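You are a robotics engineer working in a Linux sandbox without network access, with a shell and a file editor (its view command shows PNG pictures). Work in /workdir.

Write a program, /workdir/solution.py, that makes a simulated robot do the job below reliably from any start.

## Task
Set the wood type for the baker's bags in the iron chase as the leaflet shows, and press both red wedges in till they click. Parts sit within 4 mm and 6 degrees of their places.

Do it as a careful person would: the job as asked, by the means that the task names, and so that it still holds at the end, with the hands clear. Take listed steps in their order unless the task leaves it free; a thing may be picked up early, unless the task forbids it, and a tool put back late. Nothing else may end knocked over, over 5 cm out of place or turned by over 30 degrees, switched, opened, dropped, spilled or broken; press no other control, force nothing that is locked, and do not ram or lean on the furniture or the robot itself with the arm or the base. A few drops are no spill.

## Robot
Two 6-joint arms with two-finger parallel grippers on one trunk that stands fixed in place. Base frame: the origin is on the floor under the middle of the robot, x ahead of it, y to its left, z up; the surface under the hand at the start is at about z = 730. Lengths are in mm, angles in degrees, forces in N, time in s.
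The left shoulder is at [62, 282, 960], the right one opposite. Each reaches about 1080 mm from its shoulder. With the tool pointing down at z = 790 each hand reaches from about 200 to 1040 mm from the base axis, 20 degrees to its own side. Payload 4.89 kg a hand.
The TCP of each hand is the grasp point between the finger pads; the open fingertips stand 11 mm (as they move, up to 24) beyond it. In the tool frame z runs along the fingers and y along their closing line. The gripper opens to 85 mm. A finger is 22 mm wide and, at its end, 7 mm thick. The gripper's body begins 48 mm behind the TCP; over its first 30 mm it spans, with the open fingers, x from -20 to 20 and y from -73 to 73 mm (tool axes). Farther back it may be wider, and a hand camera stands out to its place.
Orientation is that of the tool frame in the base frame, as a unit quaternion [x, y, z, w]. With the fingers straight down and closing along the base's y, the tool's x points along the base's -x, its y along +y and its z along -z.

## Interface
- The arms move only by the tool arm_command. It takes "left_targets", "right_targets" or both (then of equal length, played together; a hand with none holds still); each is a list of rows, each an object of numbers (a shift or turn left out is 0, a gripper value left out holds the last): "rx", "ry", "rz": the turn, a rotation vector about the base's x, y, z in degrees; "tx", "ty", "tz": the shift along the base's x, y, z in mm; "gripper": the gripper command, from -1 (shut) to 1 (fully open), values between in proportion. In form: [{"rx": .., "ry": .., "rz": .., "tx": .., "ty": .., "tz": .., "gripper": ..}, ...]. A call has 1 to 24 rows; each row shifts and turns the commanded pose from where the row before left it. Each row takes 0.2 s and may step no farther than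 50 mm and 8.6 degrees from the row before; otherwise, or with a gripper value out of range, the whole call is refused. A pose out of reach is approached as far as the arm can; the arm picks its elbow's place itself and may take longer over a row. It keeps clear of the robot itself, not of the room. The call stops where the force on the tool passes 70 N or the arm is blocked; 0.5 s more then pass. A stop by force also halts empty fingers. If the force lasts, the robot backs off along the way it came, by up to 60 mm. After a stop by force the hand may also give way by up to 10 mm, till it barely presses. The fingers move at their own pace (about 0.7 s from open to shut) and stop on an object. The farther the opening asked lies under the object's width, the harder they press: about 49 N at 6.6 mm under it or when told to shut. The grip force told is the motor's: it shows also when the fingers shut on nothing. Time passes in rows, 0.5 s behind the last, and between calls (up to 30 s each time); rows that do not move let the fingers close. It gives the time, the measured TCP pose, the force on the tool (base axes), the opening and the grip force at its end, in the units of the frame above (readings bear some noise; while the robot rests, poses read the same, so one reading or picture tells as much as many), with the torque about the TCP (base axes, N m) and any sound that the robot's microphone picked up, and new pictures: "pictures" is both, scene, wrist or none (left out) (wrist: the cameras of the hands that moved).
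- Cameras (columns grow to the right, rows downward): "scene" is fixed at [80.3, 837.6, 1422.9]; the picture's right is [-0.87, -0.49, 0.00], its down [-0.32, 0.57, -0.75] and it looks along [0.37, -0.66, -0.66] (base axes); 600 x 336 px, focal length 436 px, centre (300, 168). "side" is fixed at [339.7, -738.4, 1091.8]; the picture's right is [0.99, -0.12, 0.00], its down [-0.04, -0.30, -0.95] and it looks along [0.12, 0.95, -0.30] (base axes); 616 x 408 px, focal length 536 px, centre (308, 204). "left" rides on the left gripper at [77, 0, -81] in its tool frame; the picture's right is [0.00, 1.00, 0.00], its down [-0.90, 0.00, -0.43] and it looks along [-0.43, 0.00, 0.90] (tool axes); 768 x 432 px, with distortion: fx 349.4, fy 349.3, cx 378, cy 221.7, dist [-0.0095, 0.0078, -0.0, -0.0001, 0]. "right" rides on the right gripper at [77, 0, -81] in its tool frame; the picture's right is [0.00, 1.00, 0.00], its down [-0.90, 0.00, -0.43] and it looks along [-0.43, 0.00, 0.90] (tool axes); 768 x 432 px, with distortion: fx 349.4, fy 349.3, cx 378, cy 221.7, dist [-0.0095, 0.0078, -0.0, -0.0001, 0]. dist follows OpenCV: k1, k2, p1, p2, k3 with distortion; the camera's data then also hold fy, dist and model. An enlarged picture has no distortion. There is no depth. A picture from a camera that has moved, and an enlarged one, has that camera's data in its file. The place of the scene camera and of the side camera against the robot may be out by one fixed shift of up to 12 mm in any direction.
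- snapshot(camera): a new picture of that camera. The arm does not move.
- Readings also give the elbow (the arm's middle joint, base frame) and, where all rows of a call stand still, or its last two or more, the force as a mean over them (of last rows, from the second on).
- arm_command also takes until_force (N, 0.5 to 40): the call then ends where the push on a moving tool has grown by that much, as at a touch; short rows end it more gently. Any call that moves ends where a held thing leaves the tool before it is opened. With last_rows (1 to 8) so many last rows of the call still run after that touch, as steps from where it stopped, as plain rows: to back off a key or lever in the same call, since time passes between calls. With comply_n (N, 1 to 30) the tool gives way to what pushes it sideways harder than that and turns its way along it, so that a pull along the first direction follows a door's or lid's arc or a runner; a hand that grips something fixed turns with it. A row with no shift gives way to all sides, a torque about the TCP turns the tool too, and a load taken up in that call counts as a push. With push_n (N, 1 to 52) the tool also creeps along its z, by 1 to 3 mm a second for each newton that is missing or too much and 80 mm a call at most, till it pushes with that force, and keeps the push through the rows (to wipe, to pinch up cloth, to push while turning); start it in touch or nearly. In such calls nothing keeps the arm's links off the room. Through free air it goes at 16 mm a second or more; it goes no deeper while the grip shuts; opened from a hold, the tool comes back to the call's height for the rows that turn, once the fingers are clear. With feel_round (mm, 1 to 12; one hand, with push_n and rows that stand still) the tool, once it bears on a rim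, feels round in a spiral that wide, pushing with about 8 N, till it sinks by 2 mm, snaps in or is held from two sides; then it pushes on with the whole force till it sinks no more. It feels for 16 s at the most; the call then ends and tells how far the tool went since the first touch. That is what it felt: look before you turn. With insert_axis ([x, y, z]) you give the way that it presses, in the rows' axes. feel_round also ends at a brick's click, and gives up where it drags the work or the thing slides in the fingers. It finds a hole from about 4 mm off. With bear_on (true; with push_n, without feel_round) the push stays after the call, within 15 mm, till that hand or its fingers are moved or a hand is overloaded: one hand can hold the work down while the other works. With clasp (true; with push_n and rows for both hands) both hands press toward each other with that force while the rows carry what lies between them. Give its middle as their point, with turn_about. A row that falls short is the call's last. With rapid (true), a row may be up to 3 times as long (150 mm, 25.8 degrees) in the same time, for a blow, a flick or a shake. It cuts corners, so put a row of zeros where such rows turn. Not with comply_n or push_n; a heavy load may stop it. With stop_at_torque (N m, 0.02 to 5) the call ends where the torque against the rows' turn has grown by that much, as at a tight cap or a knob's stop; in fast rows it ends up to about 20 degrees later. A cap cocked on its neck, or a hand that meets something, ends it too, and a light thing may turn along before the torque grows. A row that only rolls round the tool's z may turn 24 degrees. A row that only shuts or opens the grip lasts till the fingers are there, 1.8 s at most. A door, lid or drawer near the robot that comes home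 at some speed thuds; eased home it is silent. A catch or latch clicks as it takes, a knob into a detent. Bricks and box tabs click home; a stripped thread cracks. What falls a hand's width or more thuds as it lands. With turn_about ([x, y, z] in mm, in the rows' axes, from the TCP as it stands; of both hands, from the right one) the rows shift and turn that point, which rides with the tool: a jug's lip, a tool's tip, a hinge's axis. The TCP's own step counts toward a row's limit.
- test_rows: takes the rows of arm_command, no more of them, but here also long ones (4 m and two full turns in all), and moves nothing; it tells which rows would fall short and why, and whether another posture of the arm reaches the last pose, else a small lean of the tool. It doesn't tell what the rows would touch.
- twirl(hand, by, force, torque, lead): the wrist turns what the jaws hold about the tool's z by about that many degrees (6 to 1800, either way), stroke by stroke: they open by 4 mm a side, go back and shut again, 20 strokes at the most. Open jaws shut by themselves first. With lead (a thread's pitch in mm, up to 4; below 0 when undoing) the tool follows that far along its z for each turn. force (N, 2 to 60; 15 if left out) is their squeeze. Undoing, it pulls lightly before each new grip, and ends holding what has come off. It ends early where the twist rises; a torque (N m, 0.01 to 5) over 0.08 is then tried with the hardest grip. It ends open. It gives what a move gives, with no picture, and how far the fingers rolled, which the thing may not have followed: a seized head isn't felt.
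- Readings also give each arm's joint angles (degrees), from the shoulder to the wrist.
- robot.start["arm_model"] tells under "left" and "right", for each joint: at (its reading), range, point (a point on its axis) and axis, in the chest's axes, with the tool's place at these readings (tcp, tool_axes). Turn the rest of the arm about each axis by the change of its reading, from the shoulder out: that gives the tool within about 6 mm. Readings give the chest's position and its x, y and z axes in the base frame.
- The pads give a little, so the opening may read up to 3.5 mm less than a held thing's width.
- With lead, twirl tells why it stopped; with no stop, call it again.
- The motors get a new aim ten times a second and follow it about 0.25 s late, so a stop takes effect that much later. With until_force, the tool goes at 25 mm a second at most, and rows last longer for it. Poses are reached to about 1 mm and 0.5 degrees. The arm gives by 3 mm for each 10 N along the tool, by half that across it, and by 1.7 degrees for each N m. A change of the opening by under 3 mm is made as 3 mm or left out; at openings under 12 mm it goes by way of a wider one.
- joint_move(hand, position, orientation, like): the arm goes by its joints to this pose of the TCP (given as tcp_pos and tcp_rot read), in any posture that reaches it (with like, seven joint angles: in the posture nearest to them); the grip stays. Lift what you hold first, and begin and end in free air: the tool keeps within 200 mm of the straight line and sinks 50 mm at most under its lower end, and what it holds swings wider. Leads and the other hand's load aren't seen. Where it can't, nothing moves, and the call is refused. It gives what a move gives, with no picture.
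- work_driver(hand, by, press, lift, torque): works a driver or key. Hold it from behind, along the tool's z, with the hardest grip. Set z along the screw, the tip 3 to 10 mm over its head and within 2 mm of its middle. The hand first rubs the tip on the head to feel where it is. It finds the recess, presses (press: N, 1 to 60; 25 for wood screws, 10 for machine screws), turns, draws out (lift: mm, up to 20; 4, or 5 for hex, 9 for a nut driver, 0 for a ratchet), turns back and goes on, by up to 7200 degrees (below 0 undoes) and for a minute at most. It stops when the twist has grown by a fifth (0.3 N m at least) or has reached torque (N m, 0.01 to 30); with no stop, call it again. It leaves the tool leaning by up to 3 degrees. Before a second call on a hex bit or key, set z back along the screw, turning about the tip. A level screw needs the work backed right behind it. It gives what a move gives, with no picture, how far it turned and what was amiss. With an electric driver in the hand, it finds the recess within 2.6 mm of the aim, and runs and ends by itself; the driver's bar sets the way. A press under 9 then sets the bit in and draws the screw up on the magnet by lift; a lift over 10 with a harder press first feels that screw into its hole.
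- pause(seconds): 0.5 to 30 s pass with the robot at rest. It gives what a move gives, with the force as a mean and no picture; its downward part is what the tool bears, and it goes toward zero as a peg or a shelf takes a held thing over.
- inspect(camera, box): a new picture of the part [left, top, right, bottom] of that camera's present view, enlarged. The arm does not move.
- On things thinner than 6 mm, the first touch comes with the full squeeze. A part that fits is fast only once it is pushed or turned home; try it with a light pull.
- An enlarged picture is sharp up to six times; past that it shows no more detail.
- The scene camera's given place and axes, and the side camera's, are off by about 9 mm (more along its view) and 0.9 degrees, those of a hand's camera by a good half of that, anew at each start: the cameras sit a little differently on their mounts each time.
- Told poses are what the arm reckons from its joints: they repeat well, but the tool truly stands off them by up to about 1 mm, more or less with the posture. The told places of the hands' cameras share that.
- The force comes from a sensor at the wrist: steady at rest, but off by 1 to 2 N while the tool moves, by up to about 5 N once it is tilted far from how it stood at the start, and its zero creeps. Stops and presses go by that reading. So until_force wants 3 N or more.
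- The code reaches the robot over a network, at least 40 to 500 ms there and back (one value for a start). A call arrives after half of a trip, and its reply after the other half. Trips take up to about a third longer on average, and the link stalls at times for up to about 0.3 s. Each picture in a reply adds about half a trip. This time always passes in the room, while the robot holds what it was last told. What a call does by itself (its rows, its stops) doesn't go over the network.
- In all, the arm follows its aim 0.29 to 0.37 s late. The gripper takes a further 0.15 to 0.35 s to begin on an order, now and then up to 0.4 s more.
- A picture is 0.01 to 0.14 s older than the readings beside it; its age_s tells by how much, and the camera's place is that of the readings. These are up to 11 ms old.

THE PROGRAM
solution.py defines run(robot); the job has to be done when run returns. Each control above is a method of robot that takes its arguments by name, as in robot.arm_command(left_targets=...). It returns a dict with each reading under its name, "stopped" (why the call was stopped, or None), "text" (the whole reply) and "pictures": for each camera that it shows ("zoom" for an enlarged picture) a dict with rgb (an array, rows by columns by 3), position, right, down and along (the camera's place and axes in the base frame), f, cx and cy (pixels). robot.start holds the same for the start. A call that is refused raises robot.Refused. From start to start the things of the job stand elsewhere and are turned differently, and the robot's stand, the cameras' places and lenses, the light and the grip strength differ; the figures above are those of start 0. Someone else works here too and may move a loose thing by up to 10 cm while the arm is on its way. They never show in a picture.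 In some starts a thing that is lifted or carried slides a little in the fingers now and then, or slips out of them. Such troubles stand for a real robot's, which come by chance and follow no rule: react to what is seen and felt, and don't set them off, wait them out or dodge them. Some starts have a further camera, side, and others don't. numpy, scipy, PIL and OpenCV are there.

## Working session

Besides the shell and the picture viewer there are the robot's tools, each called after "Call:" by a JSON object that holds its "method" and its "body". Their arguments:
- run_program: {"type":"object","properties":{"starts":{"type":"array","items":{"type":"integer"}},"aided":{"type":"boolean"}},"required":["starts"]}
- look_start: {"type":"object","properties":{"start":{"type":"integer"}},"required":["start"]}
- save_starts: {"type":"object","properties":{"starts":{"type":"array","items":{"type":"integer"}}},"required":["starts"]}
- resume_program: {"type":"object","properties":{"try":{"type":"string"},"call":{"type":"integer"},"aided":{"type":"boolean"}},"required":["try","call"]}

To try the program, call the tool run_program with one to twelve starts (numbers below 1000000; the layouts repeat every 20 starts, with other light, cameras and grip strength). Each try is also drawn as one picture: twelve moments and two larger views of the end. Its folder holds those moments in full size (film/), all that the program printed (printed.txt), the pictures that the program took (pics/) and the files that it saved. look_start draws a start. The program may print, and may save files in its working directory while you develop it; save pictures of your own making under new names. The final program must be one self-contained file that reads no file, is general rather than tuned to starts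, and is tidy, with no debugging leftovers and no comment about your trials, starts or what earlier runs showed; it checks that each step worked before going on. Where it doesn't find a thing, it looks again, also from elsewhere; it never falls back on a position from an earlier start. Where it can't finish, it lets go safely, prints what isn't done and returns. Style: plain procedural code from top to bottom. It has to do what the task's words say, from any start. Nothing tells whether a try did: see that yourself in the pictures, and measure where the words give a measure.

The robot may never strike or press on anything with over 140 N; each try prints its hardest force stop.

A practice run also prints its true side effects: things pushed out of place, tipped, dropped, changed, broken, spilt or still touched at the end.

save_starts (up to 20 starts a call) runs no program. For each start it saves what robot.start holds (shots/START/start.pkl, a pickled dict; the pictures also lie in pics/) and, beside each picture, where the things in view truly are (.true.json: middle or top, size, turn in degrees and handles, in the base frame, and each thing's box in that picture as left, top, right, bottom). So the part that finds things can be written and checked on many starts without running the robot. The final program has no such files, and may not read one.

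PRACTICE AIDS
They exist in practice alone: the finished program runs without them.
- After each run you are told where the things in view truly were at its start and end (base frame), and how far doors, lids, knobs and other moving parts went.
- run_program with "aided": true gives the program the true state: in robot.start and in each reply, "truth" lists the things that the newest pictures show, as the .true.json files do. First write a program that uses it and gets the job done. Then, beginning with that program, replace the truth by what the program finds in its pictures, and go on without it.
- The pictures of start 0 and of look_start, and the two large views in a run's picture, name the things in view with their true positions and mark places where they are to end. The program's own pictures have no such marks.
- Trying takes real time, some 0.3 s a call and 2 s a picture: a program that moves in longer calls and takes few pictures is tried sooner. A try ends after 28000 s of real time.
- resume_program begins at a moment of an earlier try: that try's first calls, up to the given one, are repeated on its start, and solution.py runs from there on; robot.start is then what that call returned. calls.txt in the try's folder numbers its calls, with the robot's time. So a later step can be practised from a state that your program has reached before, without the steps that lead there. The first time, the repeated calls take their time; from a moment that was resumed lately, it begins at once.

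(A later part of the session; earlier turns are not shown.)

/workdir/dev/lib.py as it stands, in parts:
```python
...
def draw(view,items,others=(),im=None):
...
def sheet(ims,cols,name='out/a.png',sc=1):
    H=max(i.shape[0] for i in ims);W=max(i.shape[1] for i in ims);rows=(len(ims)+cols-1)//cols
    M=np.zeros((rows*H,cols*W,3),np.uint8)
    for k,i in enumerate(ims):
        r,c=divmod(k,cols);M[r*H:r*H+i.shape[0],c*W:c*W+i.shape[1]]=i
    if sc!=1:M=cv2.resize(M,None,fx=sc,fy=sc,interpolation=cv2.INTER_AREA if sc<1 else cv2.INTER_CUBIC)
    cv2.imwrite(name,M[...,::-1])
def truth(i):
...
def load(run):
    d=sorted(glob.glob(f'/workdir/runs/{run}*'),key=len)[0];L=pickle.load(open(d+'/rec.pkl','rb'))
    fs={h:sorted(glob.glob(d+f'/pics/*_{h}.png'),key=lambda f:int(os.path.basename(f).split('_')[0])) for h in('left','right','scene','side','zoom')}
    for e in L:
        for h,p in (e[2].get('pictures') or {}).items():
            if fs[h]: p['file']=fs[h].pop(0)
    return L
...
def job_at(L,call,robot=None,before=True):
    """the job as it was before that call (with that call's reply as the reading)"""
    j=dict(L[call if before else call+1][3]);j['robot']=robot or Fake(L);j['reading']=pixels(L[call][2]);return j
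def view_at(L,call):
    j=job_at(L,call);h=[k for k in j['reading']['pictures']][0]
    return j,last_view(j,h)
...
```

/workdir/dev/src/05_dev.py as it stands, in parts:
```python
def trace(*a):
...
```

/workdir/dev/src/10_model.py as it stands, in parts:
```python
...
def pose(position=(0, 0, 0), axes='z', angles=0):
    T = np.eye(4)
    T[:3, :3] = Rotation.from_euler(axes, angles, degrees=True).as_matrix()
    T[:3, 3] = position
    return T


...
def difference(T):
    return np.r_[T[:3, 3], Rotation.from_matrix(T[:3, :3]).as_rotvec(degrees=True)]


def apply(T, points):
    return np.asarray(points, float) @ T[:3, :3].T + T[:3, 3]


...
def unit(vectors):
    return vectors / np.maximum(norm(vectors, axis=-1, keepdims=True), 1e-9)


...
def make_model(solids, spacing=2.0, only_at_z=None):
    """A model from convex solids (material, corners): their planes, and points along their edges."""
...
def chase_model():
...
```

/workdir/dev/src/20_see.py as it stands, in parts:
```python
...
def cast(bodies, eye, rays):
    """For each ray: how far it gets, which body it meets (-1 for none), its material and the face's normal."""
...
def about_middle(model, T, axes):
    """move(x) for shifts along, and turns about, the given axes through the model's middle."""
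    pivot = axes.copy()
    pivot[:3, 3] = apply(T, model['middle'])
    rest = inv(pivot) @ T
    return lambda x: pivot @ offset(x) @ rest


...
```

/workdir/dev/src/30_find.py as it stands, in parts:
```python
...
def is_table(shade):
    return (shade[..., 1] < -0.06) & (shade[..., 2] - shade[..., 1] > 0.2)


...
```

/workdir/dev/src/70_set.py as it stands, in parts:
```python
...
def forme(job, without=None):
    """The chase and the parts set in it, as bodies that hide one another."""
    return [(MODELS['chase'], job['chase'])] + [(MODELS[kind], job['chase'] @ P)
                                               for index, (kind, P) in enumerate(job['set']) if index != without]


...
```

View /workdir/out/a.png

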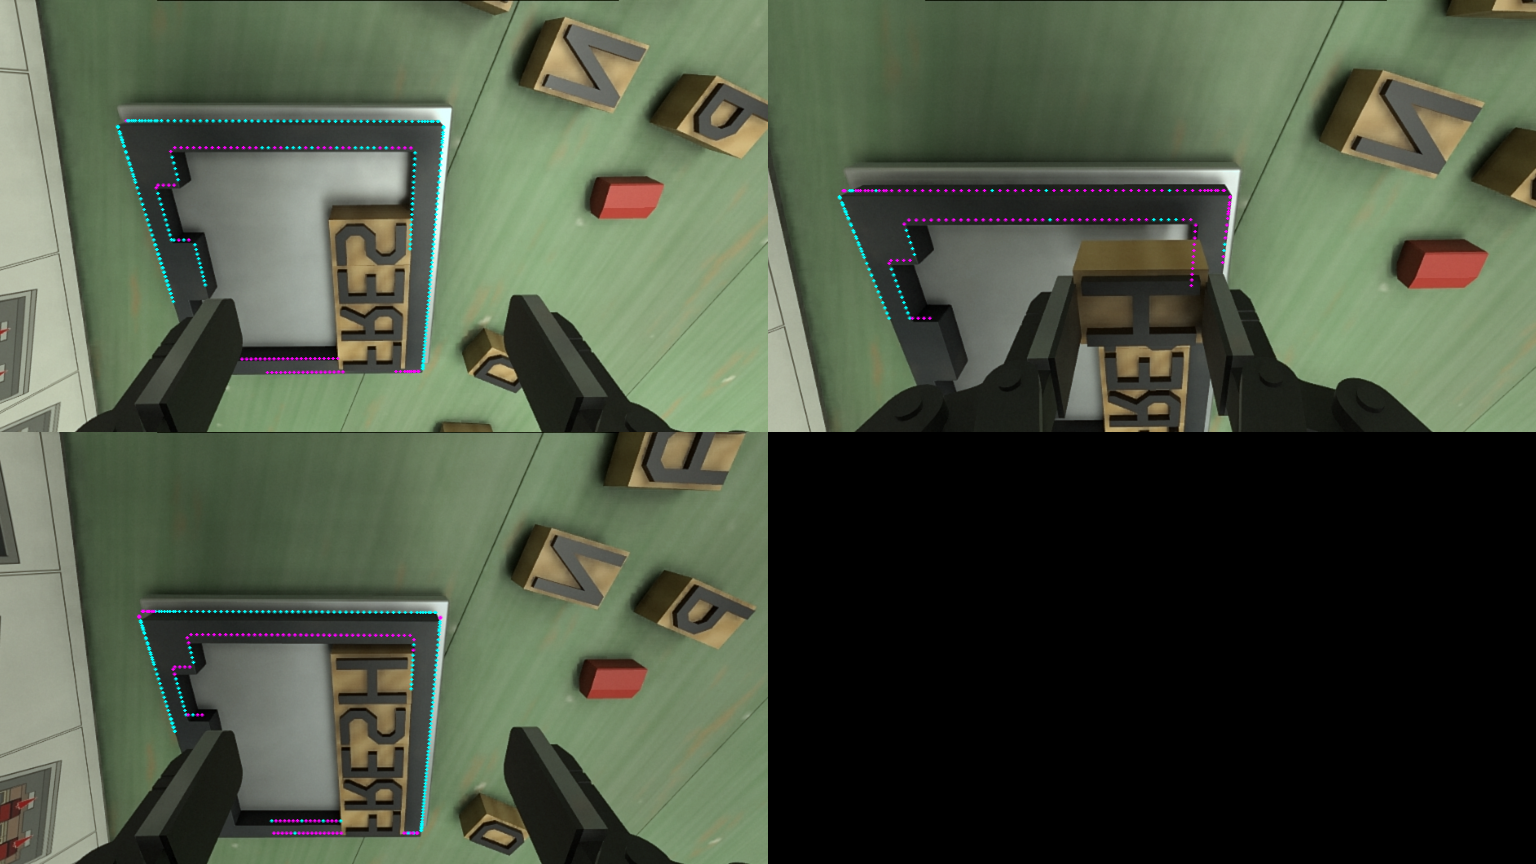

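```bash
cd /workdir && python - <<'E'
import sys; sys.path.insert(0,'dev')
from lib import *
L=load('012_start1')
for c in range(244,263): print(c,L[c][0],{k:(v if 'targets' not in k else len(v)) for k,v in L[c][1].items()},round(L[c][2]['t'],1))
ims=[]
j,v=view_at(L,247); ims.append(np.uint8(np.clip(v['rgb'],0,255)))
j,v=view_at(L,253); j2=job_at(L,253,before=False)
ims.append(draw(v,[('strip',v['tool']@inv(j['held']['grip']))],forme(j)))
ims.append(draw(v,[('strip',v['tool']@inv(j2['held']['grip']))],forme(j)))
j,v=view_at(L,261); ims.append(np.uint8(np.clip(v['rgb'],0,255)))
sheet(ims,2)
E
```

```text
244 arm_command {'left_targets': 3, 'pictures': 'wrist'} 562.3
245 arm_command {'left_targets': 14, 'pictures': 'wrist'} 566.6
246 arm_command {'left_targets': 3} 569.2
247 arm_command {'left_targets': 11, 'until_force': 6, 'pictures': 'wrist'} 572.2
248 arm_command {'left_targets': 1} 573.3
249 arm_command {'left_targets': 7, 'until_force': 5} 575.4
250 arm_command {'left_targets': 1} 577.0
251 arm_command {'left_targets': 3} 578.4
252 arm_command {'left_targets': 10} 581.1
253 arm_command {'left_targets': 7, 'until_force': 6, 'pictures': 'wrist'} 583.3
254 arm_command {'left_targets': 2} 585.1
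255 arm_command {'left_targets': 11, 'until_force': 4} 588.1
256 arm_command {'left_targets': 12, 'until_force': 4} 590.2
257 arm_command {'left_targets': 3} 591.7
258 arm_command {'left_targets': 1} 593.0
259 arm_command {'left_targets': 3} 594.4
260 arm_command {'left_targets': 2} 595.5
261 arm_command {'left_targets': 3, 'pictures': 'wrist'} 597.5
262 arm_command {'left_targets': 2} 599.5
```

View /workdir/out/a.png

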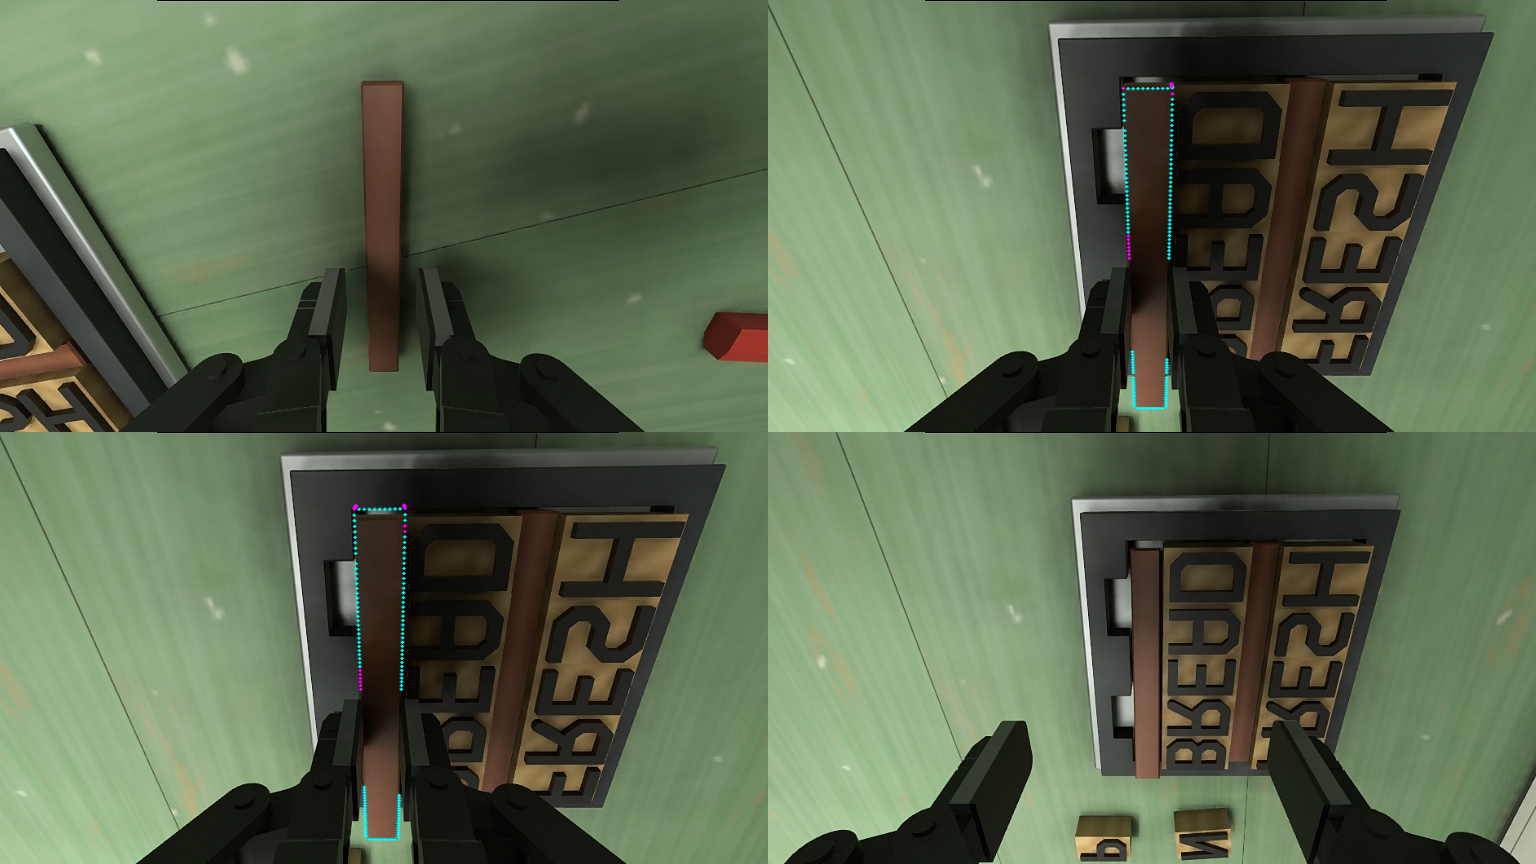

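```bash
cd /workdir && grep -h -B0 "LOST" runs/*/trace.txt | cut -c1-170; cat > dev/t5.py <<'E'
import sys,re; sys.path.insert(0,'dev')
from lib import *
import lib
def chase_foot():
    m=chase_model()
    z = (0, WALL)
    solids=list(zip(['plate']+['iron']*7,m['solids']))
    a=make_model(solids,3.0,0); 
    keep=(abs(a['points'][:,0])<OUTER_X+.1)&(abs(a['points'][:,1])<OUTER_Y+.1)
    return dict(m,points=np.vstack([m['points'],a['points'][keep]]),tangents=np.vstack([m['tangents'],a['tangents'][keep]]))
A=MODELS['chase'];B=chase_foot()
for run in ['012_start1','012_start2','012_start3','012_start11']:
    L=load(run);tr=open(f'runs/{run}/trace.txt').read()
    calls=[int(c) for c in re.findall(r'^\[(\d+)\] chase',tr,re.M)][:30]
    anchor={m[0]:pose([float(x) for x in m[1].split()[:3]],'z',float(m[1].split()[5])) for m in re.findall(r'camera (\w+) .* chase \[(.*?)\]',tr)}
    R=[]
    for c in calls:
        j,v=view_at(L,c);h=list(L[c][2]['pictures'])[0];st=anchor[h]
        o=forme(j)[1:]
        if j['held']:o=o+[(MODELS[j['held']['kind']],v['tool']@inv(j['held']['grip']))]
        row=[]
        for M,re_ in ((A,(3,1.6)),(A,(1.2,)),(B,(3,1.6)),(B,(1.2,))):
            T,q=fit([v],M,about_middle(M,st,np.eye(4)),[2,2,.12,.03,.03,1],o,re_)
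            row.append([q,*difference(inv(st)@T)[[0,1,5]]])
        R.append(row)
    R=np.array(R);print(run,len(R))
    for k in range(4):print('  q mean %.2f min %.2f'%(R[:,k,0].mean(),R[:,k,0].min()),'mean',R[:,k,1:].mean(0),'sd',R[:,k,1:].std(0),'max',abs(R[:,k,1:]).max(0))
E
python dev/t5.py
```

```text
[302] LOST wedge [ 490.2 -104.1  826. ] stopped in row 10 (right hand): the held thing left the tool; the commanded pose is now the measured one
--
[311] LOST wedge [419.7  10.4 825.1] stopped in row 5 (right hand): the held thing left the tool; the commanded pose is now the measured one
--
[507] LOST wedge [515.3  10.  825.5] in chase [  50.82 -162.38   83.4 ] after 1.30 18.40 stopped in row 3 (left hand): the held thing left the tool; the commanded pose is
--
[95] LOST E [607.1  26.2 826.9] in chase [ 178.17 -129.33   84.8 ] after 3.90 30.40 stopped in row 7 (right hand): the held thing left the tool; the commanded pose is now
--
[243] LOST R [793.6  82.8 825.3] in chase [ -17.15 -127.69   83.2 ] after 5.60 30.40 stopped in row 15 (left hand): the held thing left the tool; the commanded pose is no
--
[296] LOST wedge [520.9 -43.3 825.3] in chase [211.   133.73  83.9 ] after 8.30 18.40 stopped in row 20 (left hand): the held thing left the tool; the commanded pose is n
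--
[316] LOST wedge [497.7  53.9 795.9] in chase [230.84  35.79  54.5 ] after 15.80 18.40 stopped in row 7 (right hand): the held thing left the tool; the commanded pose is 
012_start1 30
  q mean 0.93 min 0.76 mean [ 0.03 -0.07  0.  ] sd [0.25 0.17 0.04] max [0.63 0.42 0.13]
  q mean 0.93 min 0.76 mean [ 0.03 -0.07  0.  ] sd [0.25 0.17 0.04] max [0.62 0.42 0.13]
  q mean 0.84 min 0.67 mean [ 0.04 -0.03  0.  ] sd [0.23 0.18 0.04] max [0.52 0.44 0.09]
  q mean 0.84 min 0.66 mean [ 0.04 -0.03  0.  ] sd [0.23 0.18 0.04] max [0.52 0.44 0.1 ]
012_start2 28
  q mean 0.86 min 0.61 mean [ 0.22 -0.21  0.06] sd [0.55 0.35 0.07] max [2.26 0.95 0.25]
  q mean 0.86 min 0.61 mean [ 0.17 -0.21  0.06] sd [0.42 0.36 0.07] max [0.98 1.02 0.26]
  q mean 0.81 min 0.61 mean [ 0.22 -0.24  0.05] sd [0.54 0.35 0.07] max [2.26 1.03 0.23]
  q mean 0.81 min 0.61 mean [ 0.18 -0.24  0.05] sd [0.41 0.35 0.07] max [0.99 1.04 0.23]
012_start3 10
  q mean 0.91 min 0.73 mean [ 0.14 -0.09  0.01] sd [0.56 0.44 0.04] max [1.39 0.73 0.09]
  q mean 0.93 min 0.88 mean [ 0.32 -0.11 -0.  ] sd [0.23 0.44 0.08] max [0.62 0.73 0.21]
  q mean 0.88 min 0.80 mean [ 0.32 -0.17  0.01] sd [0.22 0.44 0.05] max [0.65 0.8  0.13]
  q mean 0.88 min 0.80 mean [ 0.32 -0.17  0.01] sd [0.22 0.44 0.05] max [0.65 0.8  0.13]
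012_start11 28
  q mean 0.94 min 0.78 mean [-0.05  0.09  0.01] sd [0.33 0.37 0.03] max [0.62 0.68 0.09]
  q mean 0.94 min 0.78 mean [-0.05  0.09  0.01] sd [0.33 0.37 0.03] max [0.62 0.68 0.09]
  q mean 0.91 min 0.77 mean [-0.08  0.06  0.  ] sd [0.36 0.38 0.03] max [0.71 0.75 0.06]
  q mean 0.91 min 0.77 mean [-0.08  0.06  0.  ] sd [0.36 0.38 0.03] max [0.68 0.75 0.07]
```

```bash
cd /workdir && cat > dev/t6.py <<'E'
import sys,re; sys.path.insert(0,'dev')
from lib import *
def pixel_rays(view,step):
    h,w=view['rgb'].shape[:2]
    uv=np.stack(np.meshgrid(np.arange(0,w,step),np.arange(0,h,step)),-1).astype(float)
    xy=cv2.undistortPoints(((uv-view['centre'])/view['focal']).reshape(-1,1,2),np.eye(3),view['dist'])[:,0]
    return unit(np.column_stack([xy,np.ones(len(xy))]))@view['pose'][:3,:3].T,uv.shape[:2]
D={}
for run in ['012_start1','012_start2','012_start3','012_start11','010_start0','011_start0']:
    L=load(run);tr=open(f'runs/{run}/trace.txt').read()
    calls=[int(c) for c in re.findall(r'^\[(\d+)\] confirm',tr,re.M)]
    if run=='012_start1':calls=calls[:11]
    if run=='012_start3':calls=calls[:3]
    for c in calls[::2]+calls[-1:]:
        if c+1>=len(L):continue
        j,v=view_at(L,c);j=job_at(L,c,before=False)
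        rays,sh=pixel_rays(v,2)
        depth,body,mat,fac=cast([v['fingers']]+forme(j),v['pose'][:3,3],rays)
        lab=(mat*2+(fac[:,2]<.75)).reshape(sh).astype('u1')
        ok=(cv2.erode(lab,np.ones((3,3)))==cv2.dilate(lab,np.ones((3,3))))&(body.reshape(sh)!=0)
        S=v['shades'][::2,::2]
        ok&=(lab>1)|is_table(S)
        for l in np.unique(lab[ok]): D.setdefault((l,run),[]).append(S[ok&(lab==l)])
pickle.dump(D,open('dev/colours.pkl','wb'))
for l in range(14):
    print(MATERIALS[l//2],'top' if l%2==0 else 'side',SHADES[l//2,l%2])
    for (k,run),x in D.items():
        if k==l:
            x=np.vstack(x)
            if len(x)>30:print('    ',run[4:],len(x),np.percentile(x,5,0),np.median(x,0),np.percentile(x,95,0))
E
python dev/t6.py; python - <<'E'
import sys; sys.path.insert(0,'/workdir/dev')
from lib import *
for i in range(20):
    T=[t for t in truth(i) if t[0] in WIDTHS or t[0] in('wedge','strip')]
    P=[]
    for k,c,y in T:
        s=MODELS[k]['size'][:2] if k!='wedge' else (30,21.6)
        g=np.array([(a,b,0) for a in np.linspace(-s[0]/2,s[0]/2,40) for b in np.linspace(-s[1]/2,s[1]/2,12)])
        P.append(apply(pose((*c[:2],0),'z',y),g))
    from scipy.spatial.distance import cdist
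    print(i,len(T),round(min(cdist(a,b).min() for a,b in itertools.combinations(P,2))),end=' | ')
print(); print([t for t in json.load(open('/workdir/shots/3/pics/000_scene.true.json'))['things'] if 'letter' not in t['name']])
E
```

```text
table top [ 1.65 -0.17  0.27]
     start1 297318 [ 1.43 -0.19  0.22] [ 1.62 -0.16  0.26] [ 1.73 -0.12  0.29]
     start2 346958 [ 1.46 -0.19  0.23] [ 1.64 -0.16  0.26] [ 1.78 -0.12  0.3 ]
     start3 99822 [ 1.52 -0.19  0.23] [ 1.68 -0.16  0.26] [ 1.72 -0.12  0.31]
     start11 304116 [ 1.55 -0.2   0.23] [ 1.67 -0.17  0.28] [ 1.76 -0.13  0.31]
     start0 339379 [ 1.49 -0.2   0.23] [ 1.68 -0.17  0.26] [ 1.75 -0.13  0.31]
table side [ 1.65 -0.17  0.27]
wood top [1.7  0.2  0.41]
     start1 13650 [1.36 0.13 0.29] [1.56 0.16 0.36] [1.67 0.18 0.41]
     start2 15990 [1.6  0.09 0.27] [1.7  0.13 0.32] [1.79 0.17 0.39]
     start3 1433 [1.56 0.11 0.33] [1.63 0.14 0.39] [1.67 0.16 0.43]
     start11 20364 [1.55 0.1  0.28] [1.66 0.14 0.37] [1.76 0.17 0.43]
     start0 15181 [1.44 0.1  0.27] [1.59 0.13 0.33] [1.7  0.16 0.4 ]
wood side [1.54 0.2  0.51]
     start1 843 [1.11 0.13 0.32] [1.23 0.16 0.36] [1.32 0.19 0.4 ]
     start2 1043 [1.06 0.12 0.25] [1.23 0.16 0.36] [1.33 0.2  0.44]
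     start3 529 [1.38 0.12 0.36] [1.44 0.15 0.39] [1.49 0.17 0.43]
     start11 354 [1.28 0.13 0.33] [1.36 0.16 0.37] [1.43 0.19 0.42]
     start0 919 [1.14 0.1  0.3 ] [1.28 0.14 0.36] [1.36 0.17 0.43]
ink top [1.47 0.02 0.02]
     start1 8915 [ 1.16 -0.02  0.04] [1.33 0.   0.05] [1.55 0.02 0.09]
     start2 11449 [ 1.35 -0.03  0.03] [ 1.56 -0.01  0.04] [1.71 0.01 0.07]
     start3 897 [ 1.37 -0.03  0.05] [ 1.43 -0.02  0.07] [1.48 0.   0.09]
     start11 14044 [ 1.36 -0.03  0.05] [ 1.45 -0.01  0.06] [1.66 0.01 0.09]
     start0 11142 [ 1.3  -0.03  0.04] [ 1.44 -0.02  0.06] [1.55 0.   0.09]
ink side [1.3  0.14 0.26]
strip top [1.57 0.46 0.24]
     start1 5584 [1.3  0.26 0.17] [1.44 0.31 0.2 ] [1.55 0.37 0.25]
     start2 9228 [1.45 0.21 0.13] [1.59 0.27 0.17] [1.68 0.37 0.26]
     start11 10374 [1.42 0.2  0.15] [1.54 0.31 0.22] [1.66 0.38 0.29]
     start0 10298 [1.44 0.17 0.12] [1.52 0.25 0.17] [1.62 0.34 0.24]
strip side [1.4  0.42 0.33]
     start2 64 [1.2  0.09 0.11] [1.27 0.23 0.18] [1.31 0.27 0.23]
wedge top [1.5  1.   0.11]
     start2 677 [1.5  0.66 0.11] [1.53 0.77 0.13] [1.68 0.83 0.16]
     start11 719 [1.55 0.59 0.11] [1.58 0.79 0.15] [1.68 0.86 0.17]
     start0 528 [1.61 0.49 0.09] [1.63 0.61 0.1 ] [1.64 0.63 0.11]
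wedge side [1.33 0.87 0.15]
     start2 148 [1.19 0.6  0.17] [1.25 0.89 0.22] [1.29 0.94 0.25]
     start11 132 [1.22 0.71 0.16] [1.27 0.85 0.22] [1.33 0.88 0.26]
     start0 200 [1.11 0.31 0.16] [1.14 0.72 0.25] [1.37 0.83 0.29]
iron top [ 1.49 -0.01 -0.02]
     start1 24675 [ 1.24 -0.05  0.02] [ 1.51 -0.04  0.03] [ 1.62 -0.02  0.05]
     start2 27926 [ 1.31 -0.05  0.02] [ 1.48 -0.04  0.03] [ 1.63 -0.02  0.06]
     start3 12733 [ 1.33 -0.07  0.04] [ 1.44 -0.05  0.05] [ 1.61 -0.03  0.08]
     start11 29623 [ 1.37 -0.07  0.03] [ 1.48 -0.05  0.05] [ 1.62 -0.02  0.07]
     start0 27247 [ 1.32 -0.06  0.03] [ 1.51 -0.05  0.04] [ 1.63 -0.03  0.06]
iron side [1.28 0.   0.  ]
     start1 2703 [ 1.02 -0.08  0.02] [ 1.14 -0.    0.07] [1.28 0.05 0.11]
     start2 2845 [ 1.   -0.06  0.  ] [ 1.13 -0.01  0.06] [1.25 0.03 0.15]
     start3 1732 [ 1.09 -0.06  0.03] [ 1.2  -0.03  0.07] [1.29 0.01 0.11]
     start11 3257 [ 1.11 -0.07  0.03] [ 1.22 -0.04  0.05] [1.31 0.02 0.11]
     start0 2970 [ 1.06 -0.09  0.03] [ 1.18 -0.02  0.09] [1.37 0.05 0.13]
plate top [1.77 0.   0.01]
     start1 43592 [ 1.58 -0.07  0.02] [ 1.78 -0.03  0.04] [ 1.86 -0.02  0.05]
     start2 43537 [ 1.49 -0.05  0.03] [ 1.74 -0.04  0.04] [ 1.83 -0.02  0.08]
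     start3 32982 [ 1.54 -0.11  0.02] [ 1.69 -0.04  0.07] [ 1.85 -0.03  0.09]
     start11 43637 [ 1.54 -0.06  0.02] [ 1.72 -0.04  0.06] [ 1.85 -0.03  0.09]
     start0 35504 [ 1.59 -0.07  0.01] [ 1.79 -0.05  0.04] [ 1.85 -0.03  0.07]
plate side [ 1.7  -0.03  0.04]
     start1 145 [ 1.42 -0.16  0.22] [ 1.48 -0.15  0.23] [ 1.53 -0.14  0.25]
     start2 266 [ 1.29 -0.14  0.22] [ 1.35 -0.12  0.24] [ 1.41 -0.09  0.27]
     start0 419 [ 1.42 -0.17  0.21] [ 1.53 -0.15  0.24] [ 1.61 -0.1   0.27]
0 15 19 | 1 15 21 | 2 15 34 | 3 15 24 | 4 15 20 | 5 15 51 | 6 15 34 | 7 15 19 | 8 15 28 | 9 15 25 | 10 15 26 | 11 15 26 | 12 15 30 | 13 15 29 | 14 15 30 | 15 15 38 | 16 15 28 | 17 14 45 | 18 15 24 | 19 15 26 | 
[{'name': 'iron chase', 'centre': [772.0, 39.0, 742.0], 'size': [179.0, 166.0, 25.0], 'yaw': 107.0, 'tilt': 0, 'foot_top_z': [730.0, 755.0], 'box': [334, 139, 430, 219]}, {'name': 'spacer strip', 'centre': [486.0, 291.0, 737.0], 'size': [136.0, 15.0, 15.0], 'yaw': -135.0, 'tilt': 0, 'foot_top_z': [730.0, 745.0], 'box': [221, 143, 240, 189]}, {'name': 'spacer strip', 'centre': [695.0, -388.0, 737.0], 'size': [136.0, 15.0, 15.0], 'yaw': 177.0, 'tilt': 0, 'foot_top_z': [730.0, 745.0]}, {'name': 'locking wedge', 'centre': [694.0, 419.0, 737.0], 'size': [30.0, 14.0, 22.0], 'yaw': 7.0, 'tilt': 90, 'foot_top_z': [730.0, 744.0], 'box': [265, 97, 277, 109]}, {'name': 'locking wedge', 'centre': [604.0, -52.0, 737.0], 'size': [30.0, 14.0, 22.0], 'yaw': 18.0, 'tilt': 90, 'foot_top_z': [730.0, 744.0], 'box': [347, 231, 362, 248]}]
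```

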